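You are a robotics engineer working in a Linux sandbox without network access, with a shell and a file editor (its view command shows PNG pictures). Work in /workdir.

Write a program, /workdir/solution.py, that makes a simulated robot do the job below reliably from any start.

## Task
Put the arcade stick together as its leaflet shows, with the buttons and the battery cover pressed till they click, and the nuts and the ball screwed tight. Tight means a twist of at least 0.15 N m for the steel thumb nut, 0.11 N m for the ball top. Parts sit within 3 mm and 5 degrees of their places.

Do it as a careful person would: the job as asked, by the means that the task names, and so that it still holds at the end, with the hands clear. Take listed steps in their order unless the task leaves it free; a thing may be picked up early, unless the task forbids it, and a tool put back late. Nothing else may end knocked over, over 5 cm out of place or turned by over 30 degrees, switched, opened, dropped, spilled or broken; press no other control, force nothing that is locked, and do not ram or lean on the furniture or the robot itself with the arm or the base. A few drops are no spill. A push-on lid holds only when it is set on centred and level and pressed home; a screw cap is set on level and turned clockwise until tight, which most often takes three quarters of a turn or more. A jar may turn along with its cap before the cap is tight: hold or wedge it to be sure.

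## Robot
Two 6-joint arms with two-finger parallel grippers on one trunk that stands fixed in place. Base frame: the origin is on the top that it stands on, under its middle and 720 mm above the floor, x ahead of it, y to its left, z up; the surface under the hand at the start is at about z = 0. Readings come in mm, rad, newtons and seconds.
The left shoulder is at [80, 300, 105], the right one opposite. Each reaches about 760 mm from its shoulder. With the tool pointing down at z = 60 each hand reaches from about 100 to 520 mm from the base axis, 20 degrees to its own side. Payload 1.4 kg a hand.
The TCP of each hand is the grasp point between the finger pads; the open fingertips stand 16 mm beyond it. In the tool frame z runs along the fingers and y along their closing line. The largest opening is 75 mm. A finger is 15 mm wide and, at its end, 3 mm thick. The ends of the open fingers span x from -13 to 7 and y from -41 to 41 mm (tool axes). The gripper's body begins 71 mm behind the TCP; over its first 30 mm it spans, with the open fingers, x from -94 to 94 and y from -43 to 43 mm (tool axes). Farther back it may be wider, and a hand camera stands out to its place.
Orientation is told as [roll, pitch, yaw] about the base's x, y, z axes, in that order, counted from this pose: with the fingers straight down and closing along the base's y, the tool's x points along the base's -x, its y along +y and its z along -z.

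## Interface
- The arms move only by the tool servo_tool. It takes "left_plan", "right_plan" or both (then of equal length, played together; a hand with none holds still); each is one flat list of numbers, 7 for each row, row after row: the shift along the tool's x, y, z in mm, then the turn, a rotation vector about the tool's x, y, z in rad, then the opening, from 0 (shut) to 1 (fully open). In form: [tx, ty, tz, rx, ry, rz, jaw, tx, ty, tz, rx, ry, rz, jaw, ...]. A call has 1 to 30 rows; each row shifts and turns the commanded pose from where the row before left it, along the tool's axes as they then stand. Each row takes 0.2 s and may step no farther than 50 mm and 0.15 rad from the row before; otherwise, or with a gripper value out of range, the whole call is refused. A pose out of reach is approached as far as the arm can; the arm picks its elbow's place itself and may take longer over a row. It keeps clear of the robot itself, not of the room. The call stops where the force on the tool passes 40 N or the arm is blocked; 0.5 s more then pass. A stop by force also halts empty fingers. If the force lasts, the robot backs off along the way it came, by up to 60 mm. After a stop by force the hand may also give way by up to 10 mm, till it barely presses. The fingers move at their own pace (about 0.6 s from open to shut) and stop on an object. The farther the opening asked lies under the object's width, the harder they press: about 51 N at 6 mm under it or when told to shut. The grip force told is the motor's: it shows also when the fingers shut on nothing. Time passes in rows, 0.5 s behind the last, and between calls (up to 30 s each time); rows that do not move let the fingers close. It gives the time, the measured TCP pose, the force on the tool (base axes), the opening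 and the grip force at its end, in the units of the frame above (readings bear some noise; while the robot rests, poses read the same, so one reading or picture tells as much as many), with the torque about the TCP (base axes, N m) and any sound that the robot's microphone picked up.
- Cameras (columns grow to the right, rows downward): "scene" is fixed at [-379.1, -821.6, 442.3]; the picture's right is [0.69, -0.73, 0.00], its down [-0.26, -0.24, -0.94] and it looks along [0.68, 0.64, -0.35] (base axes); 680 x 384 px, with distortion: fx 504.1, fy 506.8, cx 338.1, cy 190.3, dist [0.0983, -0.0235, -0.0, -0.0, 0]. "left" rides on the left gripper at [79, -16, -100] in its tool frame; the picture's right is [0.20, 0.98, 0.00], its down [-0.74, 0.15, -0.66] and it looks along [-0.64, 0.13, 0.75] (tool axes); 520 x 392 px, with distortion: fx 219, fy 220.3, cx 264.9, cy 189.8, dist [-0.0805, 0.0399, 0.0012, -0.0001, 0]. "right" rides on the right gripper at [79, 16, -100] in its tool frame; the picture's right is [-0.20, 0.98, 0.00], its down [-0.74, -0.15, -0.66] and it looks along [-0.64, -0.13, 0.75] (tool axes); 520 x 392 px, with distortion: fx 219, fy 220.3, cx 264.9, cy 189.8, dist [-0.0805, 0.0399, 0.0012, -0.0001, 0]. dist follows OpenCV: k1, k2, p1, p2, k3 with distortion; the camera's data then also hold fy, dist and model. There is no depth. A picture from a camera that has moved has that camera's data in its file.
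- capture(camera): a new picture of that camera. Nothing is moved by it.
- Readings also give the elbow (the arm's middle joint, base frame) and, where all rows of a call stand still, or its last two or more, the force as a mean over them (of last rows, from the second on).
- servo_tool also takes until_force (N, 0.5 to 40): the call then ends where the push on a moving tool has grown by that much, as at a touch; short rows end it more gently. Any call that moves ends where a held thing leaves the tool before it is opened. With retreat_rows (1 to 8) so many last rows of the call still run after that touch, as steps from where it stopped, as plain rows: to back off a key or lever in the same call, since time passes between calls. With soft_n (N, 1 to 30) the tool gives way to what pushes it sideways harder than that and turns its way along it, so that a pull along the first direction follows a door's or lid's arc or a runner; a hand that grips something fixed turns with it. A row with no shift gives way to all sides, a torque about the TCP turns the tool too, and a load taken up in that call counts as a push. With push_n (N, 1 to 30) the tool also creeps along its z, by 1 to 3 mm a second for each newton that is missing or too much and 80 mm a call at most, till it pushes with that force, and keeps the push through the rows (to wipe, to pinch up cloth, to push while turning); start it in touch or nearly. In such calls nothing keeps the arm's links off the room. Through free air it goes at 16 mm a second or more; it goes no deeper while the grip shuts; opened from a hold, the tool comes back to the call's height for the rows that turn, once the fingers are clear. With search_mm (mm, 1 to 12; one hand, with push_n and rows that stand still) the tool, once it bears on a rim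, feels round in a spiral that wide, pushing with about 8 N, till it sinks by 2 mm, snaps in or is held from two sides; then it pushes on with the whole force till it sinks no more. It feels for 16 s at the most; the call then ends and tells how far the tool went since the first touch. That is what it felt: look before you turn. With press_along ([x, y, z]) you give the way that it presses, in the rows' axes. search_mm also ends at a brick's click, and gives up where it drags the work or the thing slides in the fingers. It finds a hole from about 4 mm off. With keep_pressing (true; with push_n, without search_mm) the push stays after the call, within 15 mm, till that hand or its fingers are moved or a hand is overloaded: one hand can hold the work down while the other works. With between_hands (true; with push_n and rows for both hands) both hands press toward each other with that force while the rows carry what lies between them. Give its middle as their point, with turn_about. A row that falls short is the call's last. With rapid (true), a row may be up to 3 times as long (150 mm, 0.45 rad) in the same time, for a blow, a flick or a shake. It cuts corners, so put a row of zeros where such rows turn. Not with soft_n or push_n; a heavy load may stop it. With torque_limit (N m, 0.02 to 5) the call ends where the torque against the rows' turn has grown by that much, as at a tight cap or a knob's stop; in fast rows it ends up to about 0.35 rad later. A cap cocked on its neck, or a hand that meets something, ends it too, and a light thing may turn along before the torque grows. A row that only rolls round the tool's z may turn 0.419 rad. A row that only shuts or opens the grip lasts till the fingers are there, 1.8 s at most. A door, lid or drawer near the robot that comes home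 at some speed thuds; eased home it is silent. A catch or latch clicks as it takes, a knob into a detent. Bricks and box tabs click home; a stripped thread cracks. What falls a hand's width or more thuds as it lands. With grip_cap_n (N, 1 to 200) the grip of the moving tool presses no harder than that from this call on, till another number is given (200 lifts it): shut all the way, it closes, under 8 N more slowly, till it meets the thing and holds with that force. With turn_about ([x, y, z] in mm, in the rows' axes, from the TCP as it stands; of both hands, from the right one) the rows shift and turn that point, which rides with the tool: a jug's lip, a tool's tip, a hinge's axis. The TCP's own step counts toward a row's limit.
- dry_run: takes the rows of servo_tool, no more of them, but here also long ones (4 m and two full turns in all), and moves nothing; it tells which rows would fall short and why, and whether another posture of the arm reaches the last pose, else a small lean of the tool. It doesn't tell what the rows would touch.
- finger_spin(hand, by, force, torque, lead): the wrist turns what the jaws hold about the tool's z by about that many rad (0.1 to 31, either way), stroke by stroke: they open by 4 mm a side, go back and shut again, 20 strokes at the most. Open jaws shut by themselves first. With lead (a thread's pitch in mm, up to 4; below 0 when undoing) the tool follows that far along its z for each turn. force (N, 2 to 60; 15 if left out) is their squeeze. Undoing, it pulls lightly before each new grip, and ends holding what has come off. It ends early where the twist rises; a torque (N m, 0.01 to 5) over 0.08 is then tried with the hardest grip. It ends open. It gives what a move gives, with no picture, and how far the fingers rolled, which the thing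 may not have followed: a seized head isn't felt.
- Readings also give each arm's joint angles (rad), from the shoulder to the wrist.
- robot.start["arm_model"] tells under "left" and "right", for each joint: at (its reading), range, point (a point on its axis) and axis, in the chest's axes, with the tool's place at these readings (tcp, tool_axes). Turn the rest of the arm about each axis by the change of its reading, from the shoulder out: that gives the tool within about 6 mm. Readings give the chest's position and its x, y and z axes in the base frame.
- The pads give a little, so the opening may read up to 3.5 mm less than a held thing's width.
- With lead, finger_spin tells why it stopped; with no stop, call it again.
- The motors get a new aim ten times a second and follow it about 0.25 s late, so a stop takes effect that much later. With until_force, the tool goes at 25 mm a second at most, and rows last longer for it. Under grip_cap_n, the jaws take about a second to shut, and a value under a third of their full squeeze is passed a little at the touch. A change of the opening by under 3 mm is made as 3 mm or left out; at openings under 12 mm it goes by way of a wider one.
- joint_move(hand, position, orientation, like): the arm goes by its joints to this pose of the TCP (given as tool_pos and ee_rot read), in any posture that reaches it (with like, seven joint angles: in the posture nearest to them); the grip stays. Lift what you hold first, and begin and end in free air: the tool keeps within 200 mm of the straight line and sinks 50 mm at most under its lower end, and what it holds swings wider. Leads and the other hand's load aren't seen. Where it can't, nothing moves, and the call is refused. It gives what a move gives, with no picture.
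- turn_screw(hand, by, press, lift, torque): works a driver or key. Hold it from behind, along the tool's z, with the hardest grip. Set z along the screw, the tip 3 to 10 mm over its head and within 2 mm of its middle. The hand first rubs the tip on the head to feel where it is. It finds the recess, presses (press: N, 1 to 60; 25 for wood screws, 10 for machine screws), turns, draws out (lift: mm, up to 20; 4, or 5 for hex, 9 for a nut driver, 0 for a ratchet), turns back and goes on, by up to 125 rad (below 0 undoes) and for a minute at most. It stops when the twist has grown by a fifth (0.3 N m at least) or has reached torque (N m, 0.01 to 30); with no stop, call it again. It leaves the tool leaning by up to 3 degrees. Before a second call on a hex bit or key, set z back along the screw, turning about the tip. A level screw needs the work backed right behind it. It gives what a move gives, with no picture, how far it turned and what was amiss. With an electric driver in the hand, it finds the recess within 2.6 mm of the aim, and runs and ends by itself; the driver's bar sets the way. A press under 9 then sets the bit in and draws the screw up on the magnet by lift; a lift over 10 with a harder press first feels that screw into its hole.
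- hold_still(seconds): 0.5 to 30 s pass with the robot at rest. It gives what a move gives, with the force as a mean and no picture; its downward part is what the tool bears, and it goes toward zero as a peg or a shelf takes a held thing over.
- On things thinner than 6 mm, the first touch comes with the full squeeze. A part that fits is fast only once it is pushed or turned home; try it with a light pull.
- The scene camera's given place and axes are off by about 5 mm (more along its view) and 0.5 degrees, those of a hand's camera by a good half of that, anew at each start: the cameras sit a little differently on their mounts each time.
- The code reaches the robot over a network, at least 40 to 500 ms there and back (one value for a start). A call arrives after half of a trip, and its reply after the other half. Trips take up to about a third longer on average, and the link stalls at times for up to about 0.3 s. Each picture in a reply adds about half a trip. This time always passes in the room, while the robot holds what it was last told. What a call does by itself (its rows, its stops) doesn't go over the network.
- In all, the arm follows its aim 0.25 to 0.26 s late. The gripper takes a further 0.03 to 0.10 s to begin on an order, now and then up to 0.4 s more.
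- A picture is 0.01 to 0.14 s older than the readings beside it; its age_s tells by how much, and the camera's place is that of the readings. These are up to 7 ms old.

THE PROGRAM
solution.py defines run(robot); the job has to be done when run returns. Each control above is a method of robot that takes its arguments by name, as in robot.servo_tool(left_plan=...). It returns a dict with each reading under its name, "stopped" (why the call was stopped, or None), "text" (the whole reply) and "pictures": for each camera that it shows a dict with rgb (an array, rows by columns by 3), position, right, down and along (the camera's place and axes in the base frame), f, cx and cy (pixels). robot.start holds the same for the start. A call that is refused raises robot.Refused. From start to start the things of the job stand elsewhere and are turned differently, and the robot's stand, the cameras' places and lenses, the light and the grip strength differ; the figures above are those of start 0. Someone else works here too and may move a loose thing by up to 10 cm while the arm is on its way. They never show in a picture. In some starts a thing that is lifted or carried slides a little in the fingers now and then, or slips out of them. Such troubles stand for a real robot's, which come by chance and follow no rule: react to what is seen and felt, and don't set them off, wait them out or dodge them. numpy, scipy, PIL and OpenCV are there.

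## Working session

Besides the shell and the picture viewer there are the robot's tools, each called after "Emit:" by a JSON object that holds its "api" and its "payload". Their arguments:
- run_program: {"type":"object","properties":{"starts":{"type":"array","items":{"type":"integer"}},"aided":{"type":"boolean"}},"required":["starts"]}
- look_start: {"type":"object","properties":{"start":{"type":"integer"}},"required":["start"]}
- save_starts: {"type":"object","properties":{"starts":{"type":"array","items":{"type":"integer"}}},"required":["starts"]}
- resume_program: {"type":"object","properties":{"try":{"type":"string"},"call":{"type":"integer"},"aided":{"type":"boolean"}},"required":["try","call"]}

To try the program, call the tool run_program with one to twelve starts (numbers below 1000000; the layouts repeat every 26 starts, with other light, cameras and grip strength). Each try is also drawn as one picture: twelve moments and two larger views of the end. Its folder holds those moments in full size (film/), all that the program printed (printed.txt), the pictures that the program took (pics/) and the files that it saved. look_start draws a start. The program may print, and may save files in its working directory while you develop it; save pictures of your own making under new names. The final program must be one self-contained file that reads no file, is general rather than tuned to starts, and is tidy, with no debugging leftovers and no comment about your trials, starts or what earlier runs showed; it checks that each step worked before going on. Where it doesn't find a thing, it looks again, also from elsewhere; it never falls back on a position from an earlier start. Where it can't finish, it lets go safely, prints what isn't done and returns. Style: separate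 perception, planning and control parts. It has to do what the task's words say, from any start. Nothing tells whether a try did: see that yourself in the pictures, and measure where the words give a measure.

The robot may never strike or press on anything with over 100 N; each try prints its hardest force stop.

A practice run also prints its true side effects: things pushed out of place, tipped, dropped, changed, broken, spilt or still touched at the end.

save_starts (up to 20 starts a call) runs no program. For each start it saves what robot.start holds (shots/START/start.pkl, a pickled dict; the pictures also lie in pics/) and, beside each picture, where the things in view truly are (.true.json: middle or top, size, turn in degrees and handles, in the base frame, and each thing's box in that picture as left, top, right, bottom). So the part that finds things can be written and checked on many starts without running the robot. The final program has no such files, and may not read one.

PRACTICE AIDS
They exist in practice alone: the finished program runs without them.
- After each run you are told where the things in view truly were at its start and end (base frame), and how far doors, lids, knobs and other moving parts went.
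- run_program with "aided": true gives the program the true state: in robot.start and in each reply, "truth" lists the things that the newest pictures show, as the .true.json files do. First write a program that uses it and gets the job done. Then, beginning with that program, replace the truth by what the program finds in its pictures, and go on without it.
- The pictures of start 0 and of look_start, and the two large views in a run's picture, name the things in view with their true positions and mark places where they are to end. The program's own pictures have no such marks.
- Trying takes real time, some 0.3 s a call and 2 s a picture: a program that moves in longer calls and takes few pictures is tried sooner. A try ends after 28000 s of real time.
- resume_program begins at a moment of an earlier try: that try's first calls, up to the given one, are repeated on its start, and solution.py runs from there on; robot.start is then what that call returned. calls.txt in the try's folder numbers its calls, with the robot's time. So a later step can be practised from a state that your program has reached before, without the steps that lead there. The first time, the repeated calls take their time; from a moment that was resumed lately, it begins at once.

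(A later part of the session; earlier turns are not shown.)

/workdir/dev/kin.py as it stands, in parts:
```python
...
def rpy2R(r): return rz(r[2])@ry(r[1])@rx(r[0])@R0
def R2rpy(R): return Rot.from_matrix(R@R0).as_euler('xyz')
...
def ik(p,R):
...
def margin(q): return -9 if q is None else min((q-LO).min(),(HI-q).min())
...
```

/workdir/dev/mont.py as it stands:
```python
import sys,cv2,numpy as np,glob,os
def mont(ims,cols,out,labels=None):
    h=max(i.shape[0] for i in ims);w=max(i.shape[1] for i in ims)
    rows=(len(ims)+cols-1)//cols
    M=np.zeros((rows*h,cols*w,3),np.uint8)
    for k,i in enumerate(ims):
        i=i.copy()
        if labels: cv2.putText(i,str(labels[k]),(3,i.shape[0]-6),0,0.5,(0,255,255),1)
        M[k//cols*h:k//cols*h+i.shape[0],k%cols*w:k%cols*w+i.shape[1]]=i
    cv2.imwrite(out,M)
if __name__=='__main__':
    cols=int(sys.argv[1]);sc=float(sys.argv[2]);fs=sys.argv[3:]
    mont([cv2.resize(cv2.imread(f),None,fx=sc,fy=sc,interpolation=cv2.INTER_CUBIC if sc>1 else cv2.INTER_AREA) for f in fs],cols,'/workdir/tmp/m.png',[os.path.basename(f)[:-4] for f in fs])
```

View /workdir/tmp/m.png

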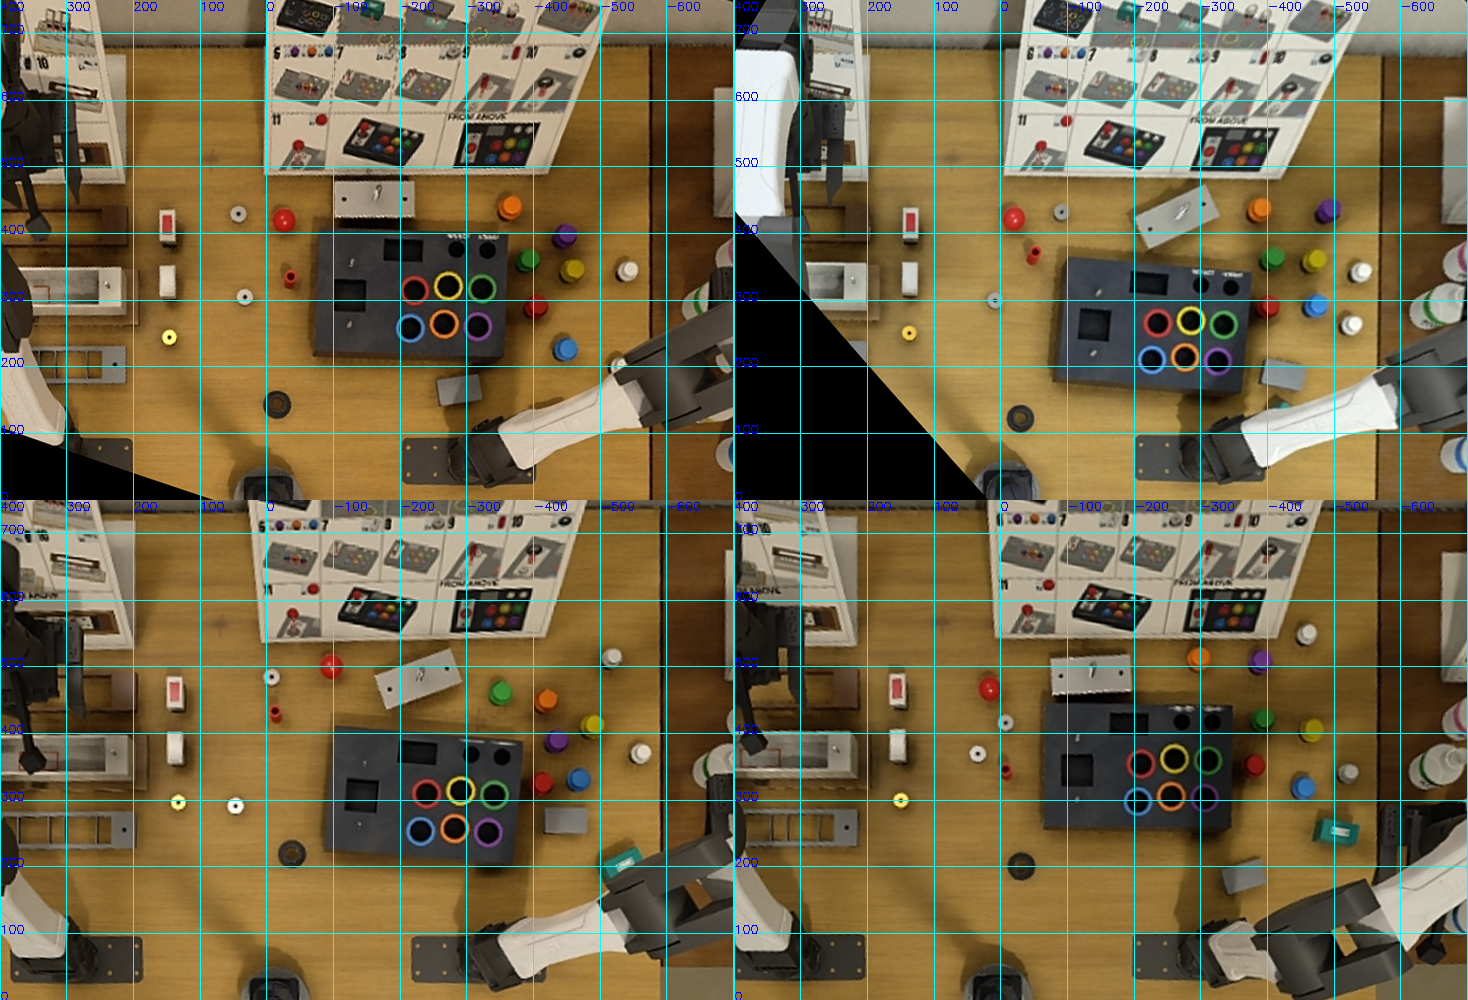

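```bash
cd /workdir; cat > dev/exp0.py <<'EOF'
import sys,os,time,pickle
import numpy as np
from kin import *
np.set_printoptions(precision=2,suppress=True,linewidth=200)
def pose(r): return np.array(r['right_tool_pos']),rpy2R(r['right_ee_rot'])
def rows(p0,R0_,p1,R1,jaw,v=40,w=0.13,extra=0):
    rv=Rot.from_matrix(R0_.T@R1).as_rotvec()
    n=int(max(1,np.ceil(np.linalg.norm(p1-p0)/v),np.ceil(np.linalg.norm(rv)/w)))
    out=[];R=R0_
    for i in range(n):
        out+=list(R.T@(p1-p0)/n)+list(rv/n)+[jaw]
        R=R@Rot.from_rotvec(rv/n).as_matrix()
    out+=[0,0,0,0,0,0,jaw]*extra
    return [float(x) for x in out]
class X:
    def __init__(s,robot): s.robot=robot;s.r=robot.start;s.log=[];s.jaw=1.0
    def go(s,p,rpy,jaw=None,extra=0,v=40,quiet=False,**kw):
        if jaw is not None: s.jaw=jaw
        p0,R=pose(s.r);p=np.array(p,float);R1=rpy if np.shape(rpy)==(3,3) else rpy2R(np.radians(rpy))
        s.r=r=s.robot.servo_tool(right_plan=rows(p0,R,p,R1,s.jaw,extra=extra,v=v),**kw)
        p1,R2=pose(r)
        if not quiet: print('go',p,np.degrees(R2rpy(R1)).round(),'m %.2f'%margin(ik(p,R1)),'err',p1-p,np.degrees(Rot.from_matrix(R2@R1.T).as_rotvec()),r['right_contact_force'],r['right_width'],r['stopped'],r['clock'])
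    def snap(s,tag='',cam='right'):
        c=s.robot.capture(camera=cam);s.log.append((tag,{k:v for k,v in s.r.items() if k!='pictures'},c['pictures'][cam],c.get('truth')))
        return c['pictures'][cam]
    def save(s): pickle.dump(s.log,open('log.pkl','wb'))
EOF
cat > solution.py <<'EOF'
import sys
sys.path.insert(0,'/workdir/dev')
from exp0 import *
def run(robot):
    x=X(robot)
    x.go([230,-550,200],[0,-15,-20])
    x.go([400,-350,220],[0,-40,0])
    for z,ys in ((260,(-350,-270,-190,-110,-30)),(170,(-30,-110,-190,-270,-350)),(110,(-340,-190,-40))):
        for y in ys:
            x.go([540+z*0.45-75,y,z],[0,-55 if z>120 else -35,0],extra=1);x.snap('leaf')
    x.go([400,-200,220],[0,-30,0])
    x.go([420,-200,120],[0,-25,0],extra=1);x.snap('joy')
    x.go([470,-130,100],[0,-30,20],extra=1);x.snap('ball')
    x.go([490,-90,50],[0,-30,20],extra=1);x.snap('ball')
    x.go([450,0,80],[0,-30,30],extra=1);x.snap('sleeve')
    x.go([400,0,50],[0,-30,30],extra=1);x.snap('sleeve')
    x.go([300,60,100],[0,-10,50],extra=1);x.snap('nut')
    x.go([300,60,30],[0,-10,50],extra=1);x.snap('nut')
    x.go([220,0,110],[0,0,50],extra=1);x.snap('washer')
    x.go([220,0,35],[0,0,50],extra=1);x.snap('washer')
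    x.go([220,0,130],[0,0,50])
    x.go([270,-440,130],[0,0,-30],extra=1);x.snap('cover')
    x.go([270,-440,55],[0,0,-30],extra=1);x.snap('cover')
    x.go([220,-500,65],[0,0,-60],extra=1);x.snap('batt')
    x.go([380,-450,55],[0,0,-30],extra=1);x.snap('buttons')
    x.go([380,-450,130],[0,0,-30])
    x.go([380,-210,95],[0,0,0],extra=1);x.snap('bay')
    x.go([320,-120,105],[0,0,0],extra=1);x.snap('well')
    x.save()
EOF
```

```text
(no output)
```

Emit:
{"api": "run_program", "payload": {"starts": [7]}}

```text
start 7: the program ran to its end; ended at 58 s after 61 calls; force stops 0; side effects: none; picture: runs/006_start7/film.png
truly, at the start (base frame, mm): arcade stick case middle [296.0, -213.0, 32.0], turned -95.0 degrees; joystick unit middle [467.0, -208.0, 38.0], turned 20.0 degrees; shaft sleeve middle [421.0, 0.0, 17.0], turned -91.0 degrees; dust washer middle [217.0, -23.0, 6.0], turned -94.0 degrees; battery pack middle [197.0, -503.0, 17.0], turned -63.0 degrees; battery cover middle [264.0, -426.0, 7.0], turned -91.0 degrees; white arcade button middle [499.0, -491.0, 14.0], turned -79.0 degrees; white arcade button middle [360.0, -533.0, 14.0], turned -99.0 degrees; red arcade button middle [317.0, -388.0, 14.0], turned -90.0 degrees; yellow arcade button middle [400.0, -463.0, 14.0], turned -87.0 degrees; green arcade button middle [449.0, -329.0, 14.0], turned -68.0 degrees; blue arcade button middle [322.0, -443.0, 14.0], turned -73.0 degrees; orange arcade button middle [437.0, -395.0, 14.0], turned -81.0 degrees; purple arcade button middle [379.0, -411.0, 14.0], turned -81.0 degrees; steel thumb nut middle [288.0, 60.0, 5.0], turned -89.0 degrees; steel thumb nut middle [478.0, 6.0, 5.0], turned -65.0 degrees
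truly, at the end (base frame, mm): arcade stick case middle [296.0, -213.0, 32.0], turned -95.0 degrees; joystick unit middle [467.0, -208.0, 38.0], turned 20.0 degrees; shaft sleeve middle [421.0, 0.0, 17.0], turned -91.0 degrees; dust washer middle [217.0, -23.0, 6.0], turned -94.0 degrees; battery pack middle [197.0, -503.0, 17.0], turned -63.0 degrees; battery cover middle [264.0, -426.0, 7.0], turned -91.0 degrees; white arcade button middle [499.0, -491.0, 14.0], turned -79.0 degrees; white arcade button middle [360.0, -533.0, 14.0], turned -99.0 degrees; red arcade button middle [317.0, -388.0, 14.0], turned -90.0 degrees; yellow arcade button middle [400.0, -463.0, 14.0], turned -87.0 degrees; green arcade button middle [449.0, -329.0, 14.0], turned -68.0 degrees; blue arcade button middle [322.0, -443.0, 14.0], turned -73.0 degrees; orange arcade button middle [437.0, -395.0, 14.0], turned -81.0 degrees; purple arcade button middle [379.0, -411.0, 14.0], turned -81.0 degrees; steel thumb nut middle [288.0, 60.0, 5.0], turned -89.0 degrees; steel thumb nut middle [478.0, 6.0, 5.0], turned -65.0 degrees
74.9 None 19.9
go [ 514.5 -340.   110. ] [  0. -35.   0.] m 0.91 err [ 2.8 -0.3  9.2] [ 0.47 -1.73  0.51] [-1.5, 0.0, 0.1] 74.9 None 21.6
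go [ 514.5 -190.   110. ] [  0. -35.   0.] m 0.87 err [-1.4  0.  -0.3] [0.09 0.28 0.87] [-1.4, -0.7, -1.5] 74.9 None 23.5
go [514.5 -40.  110. ] [  0. -35.   0.] m 0.64 err [ 1.6  0.9 -0.7] [ 0.    0.11 -0.23] [-2.7, -1.8, -1.4] 74.9 None 25.4
go [ 400. -200.  220.] [  0. -30.   0.] m 0.37 err [ 4.5  2.7 -2.8] [-0.79  0.09 -0.69] [-1.4, -1.1, -0.8] 74.9 None 27.7
go [ 420. -200.  120.] [  0. -25.   0.] m 0.66 err [-5.  -1.3  6.4] [-0.   -0.44 -0.11] [-2.8, -0.6, 0.2] 74.9 None 29.2
go [ 470. -130.  100.] [  0. -30.  20.] m 0.82 err [-3.8 -3.1 -4. ] [-0.27  1.04 -0.46] [-3.0, -1.0, -1.4] 74.9 None 30.9
go [490. -90.  50.] [  0. -30.  20.] m 0.94 err [-1.6  2.6  1. ] [0.56 0.06 1.11] [-1.1, -1.5, 0.0] 74.9 None 32.3
go [450.   0.  80.] [  0. -30.  30.] m 0.80 err [4.3 1.7 0.3] [ 0.57 -0.49  0.05] [-1.2, -1.5, 0.1] 74.9 None 34.0
go [400.   0.  50.] [  0. -30.  30.] m 0.98 err [ -1.4  -1.7 -10.5] [-1.35  1.64 -0.11] [1.6, 1.9, 0.1] 74.9 None 35.5
go [300.  60. 100.] [ -0. -10.  50.] m 0.25 err [1.7 0.9 9.1] [ 0.82 -2.09 -0.59] [-2.4, -3.3, -1.5] 74.9 None 37.4
go [300.  60.  30.] [ -0. -10.  50.] m 0.53 err [-1.4  1.4  5.9] [ 0.37 -0.31 -0.27] [0.5, 0.5, 0.9] 74.9 None 38.9
go [220.   0. 110.] [ 0.  0. 50.] m 0.18 err [  5.    1.  -11.2] [-0.8   0.66  0.88] [1.7, 3.4, 0.0] 74.9 None 40.8
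go [220.   0.  35.] [ 0.  0. 50.] m 0.47 err [-3.1 -3.6  3.4] [-0.48  0.4   0.08] [1.7, 2.7, -0.5] 74.9 None 42.3
go [220.   0. 130.] [ 0.  0. 50.] m 0.10 err [-1.  -0.2 -7.5] [-0.22  0.18 -0.21] [-0.6, -0.6, -2.3] 74.9 None 43.8
go [ 270. -440.  130.] [  0.   0. -30.] m 0.20 err [-6.3  0.8  0.9] [ 0.13 -0.34 -0.42] [-1.7, 0.7, -1.0] 74.9 None 47.1
go [ 270. -440.   55.] [  0.   0. -30.] m 0.49 err [ 3.  -2.2  4.1] [ 0.11 -0.26  0.21] [-0.1, 0.3, 0.5] 74.9 None 48.6
go [ 220. -500.   65.] [  0.   0. -60.] m 0.45 err [ 2.6  3.2 -7.2] [0.6  0.55 0.93] [0.3, -0.7, 0.1] 74.9 None 50.7
go [ 380. -450.   55.] [  0.   0. -30.] m 0.37 err [-0.7 -2.6  5.3] [-0.15 -1.04 -1.51] [-1.9, 0.7, -0.8] 74.9 None 52.7
go [ 380. -450.  130.] [  0.   0. -30.] m 0.07 err [ 0.8  1.  -1.2] [ 0.13 -0.01  0.03] [-4.3, 2.3, -1.6] 74.9 None 54.2
go [ 380. -210.   95.] [0. 0. 0.] m 0.26 err [-7.2  0.3  1.8] [0.39 1.09 0.91] [-2.2, -1.0, -1.3] 74.9 None 56.5
go [ 320. -120.  105.] [0. 0. 0.] m 0.25 err [ 3.3  1.2 -4.5] [-0.11  0.97 -0.29] [1.3, 1.0, 0.4] 74.9 None 58.2
```

```bash
cd /workdir; python3 -c "
import sys;sys.path.insert(0,'dev')
from cam0 import *
from mont import mont
L=pickle.load(open('runs/006_start7/log.pkl','rb'))
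ims=[cv2.resize(l[2]['rgb'][:230,60:460,::-1][::-1,::-1],None,fx=1.3,fy=1.3,interpolation=cv2.INTER_CUBIC) for l in L if l[0]=='leaf']
mont(ims,3,'tmp/m.png')
ims=[l[2]['rgb'][:260,:,::-1] for l in L if l[0]!='leaf']
mont(ims,3,'tmp/m2.png',[l[0] for l in L if l[0]!='leaf'])
"
```

```text
(no output)
```

View /workdir/tmp/m.png

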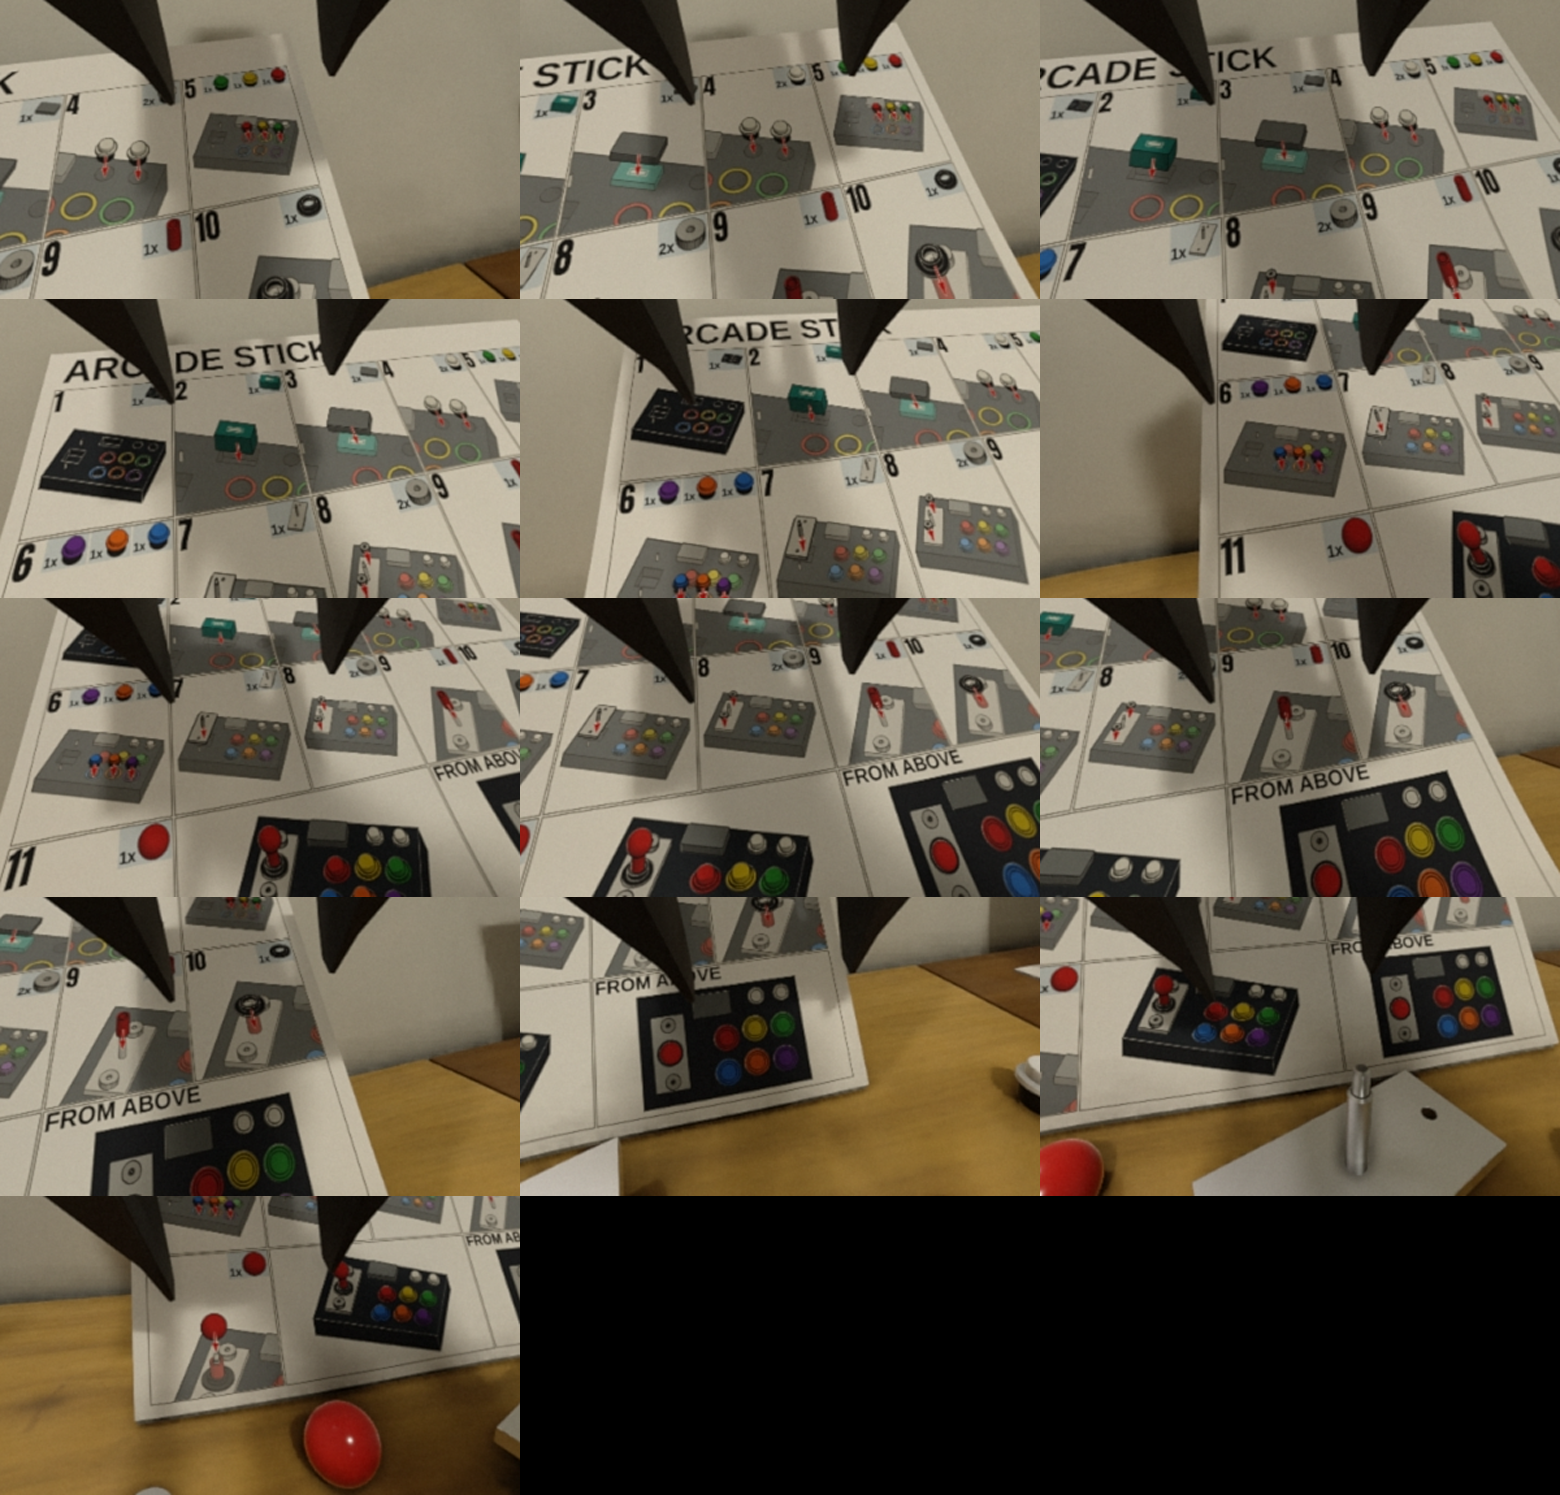

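View /workdir/tmp/m2.png

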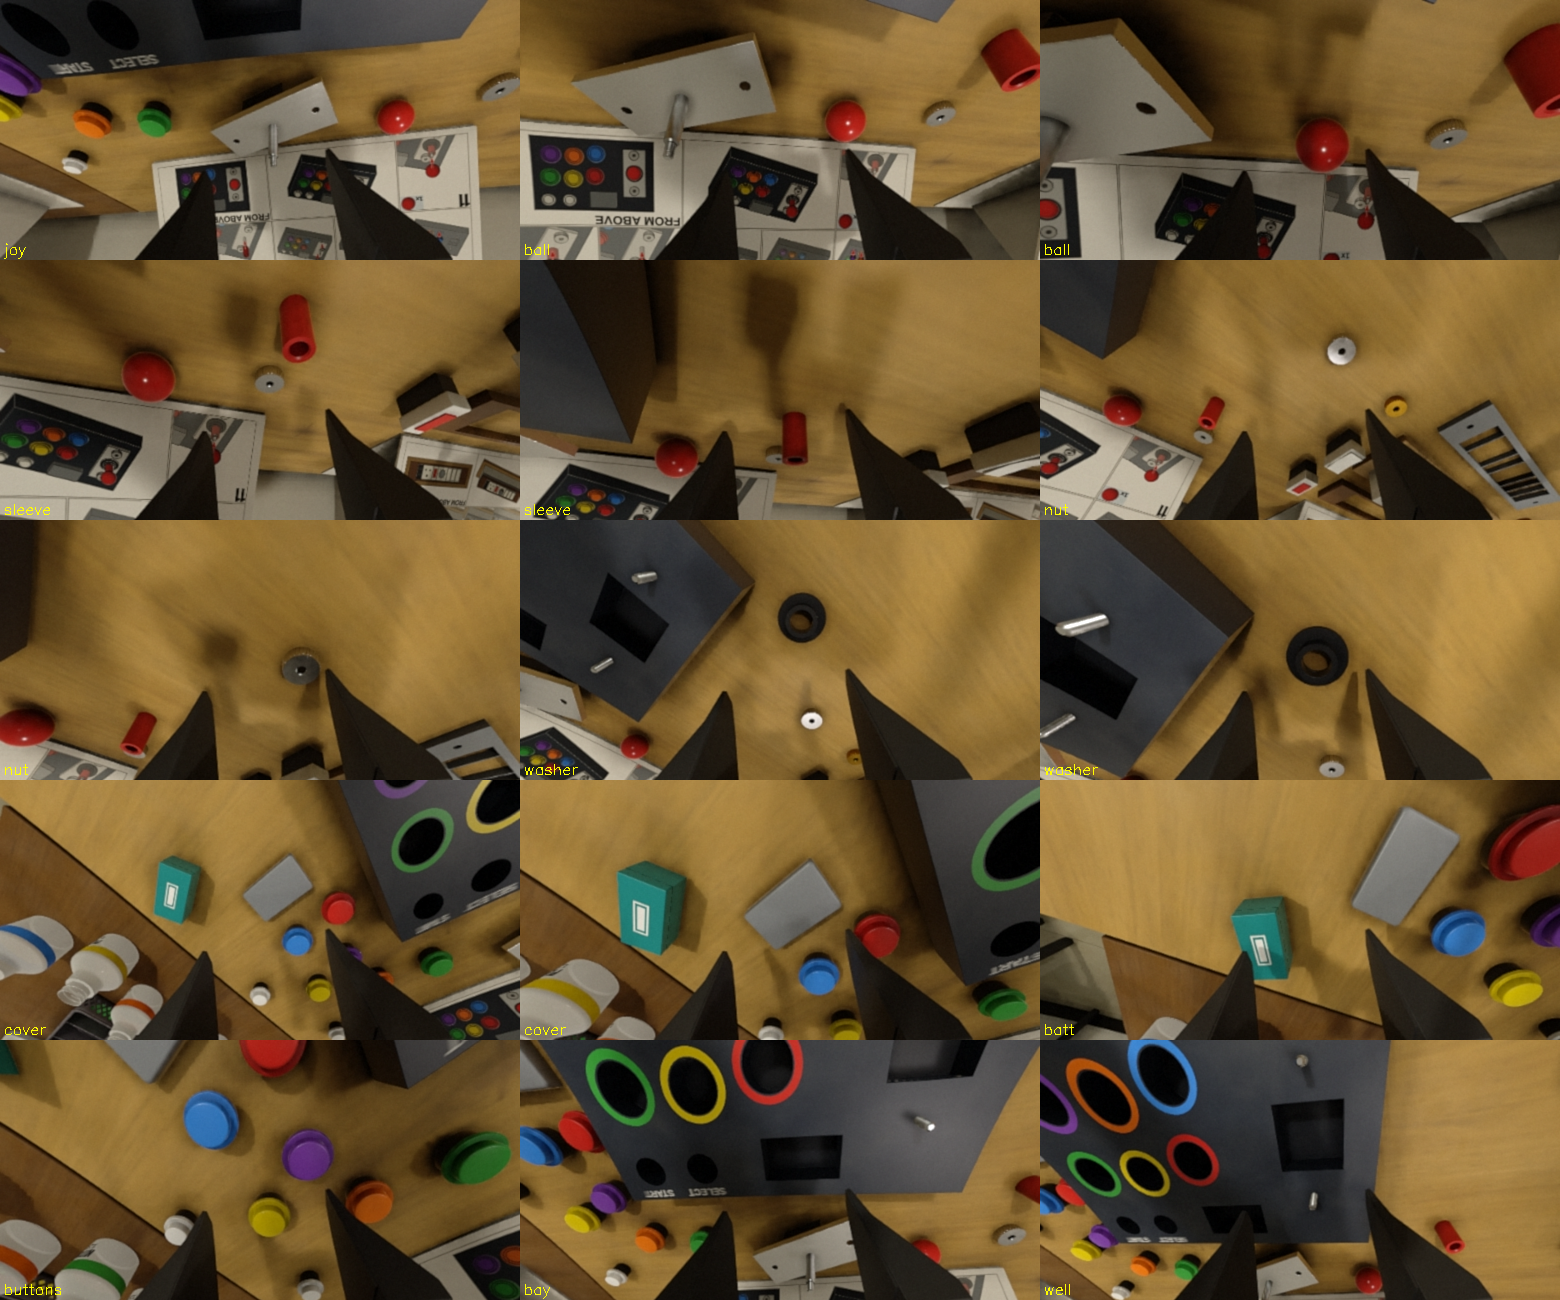

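```bash
cd /workdir; python3 - <<'EOF'
s=open('dev/exp0.py').read()
s=s.replace("s.log=[];s.jaw=1.0","s.log=[];s.jaw=1.0;s.cmd=pose(s.r)")
s=s.replace("p0,R=pose(s.r);p=np.array(p,float)","p0,R=s.cmd;p=np.array(p,float)")
s=s.replace("        p1,R2=pose(r)\n","        p1,R2=pose(r);s.cmd=(p,R1)\n")
s=s.replace("c.get('truth')))","c.get('truth'),s.cmd))")
open('dev/exp0.py','w').write(s)
EOF
cat > solution.py <<'EOF'
import sys
sys.path.insert(0,'/workdir/dev')
from exp0 import *
def run(robot):
    x=X(robot)
    T=robot.start['truth'];print(type(T), T if isinstance(T,dict) else len(T))
    things=T['things'] if isinstance(T,dict) else T
    case=[t for t in things if 'case' in t['name']][0];c=np.array(case['centre'])
    rng=np.random.default_rng(int(c[0]))
    p,R=x.cmd
    x.go(p+[0,0,60],[0,-10,0])
    x.go([300,-400,190],[0,-15,0])
    n=0;last=None
    while n<56:
        yaw=rng.uniform(-70,80);tilt=rng.uniform(-5,30);roll=rng.uniform(-12,12)
        R=rpy2R([0,0,np.radians(yaw)])
        R=ry(-np.radians(tilt))@rx(np.radians(roll))@R
        p=np.array([rng.uniform(150,420),rng.uniform(-480,50),rng.uniform(105,220)])
        q=ik(p,R)
        if margin(q)<0.08: continue
        p0,Ra=x.cmd
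        if np.linalg.norm(p-p0)>220 or np.linalg.norm(Rot.from_matrix(Ra.T@R).as_rotvec())>1.2: continue
        if any(margin(ik(p0+(p-p0)*t,Ra@Rot.from_rotvec(t*Rot.from_matrix(Ra.T@R).as_rotvec()).as_matrix()))<0.03 for t in (.25,.5,.75)): continue
        cp=p+R@[79,16,-100];ax=R@np.array([[-.2,.98,0],[-.74,-.15,-.66],[-.64,-.13,.75]]).T
        v=(c+[-10,-40,15]-cp)@ax
        if v[2]<0 or abs(v[0]/v[2])>0.8 or not -0.75<v[1]/v[2]<-0.2: continue
        if np.hypot(cp[0]-60,cp[1]+300)<120: continue
        x.go(p,R,jaw=[0,0,1,0.4][n//14],extra=1);x.snap('c');n+=1
    x.save()
EOF
```

```text
(no output)
```

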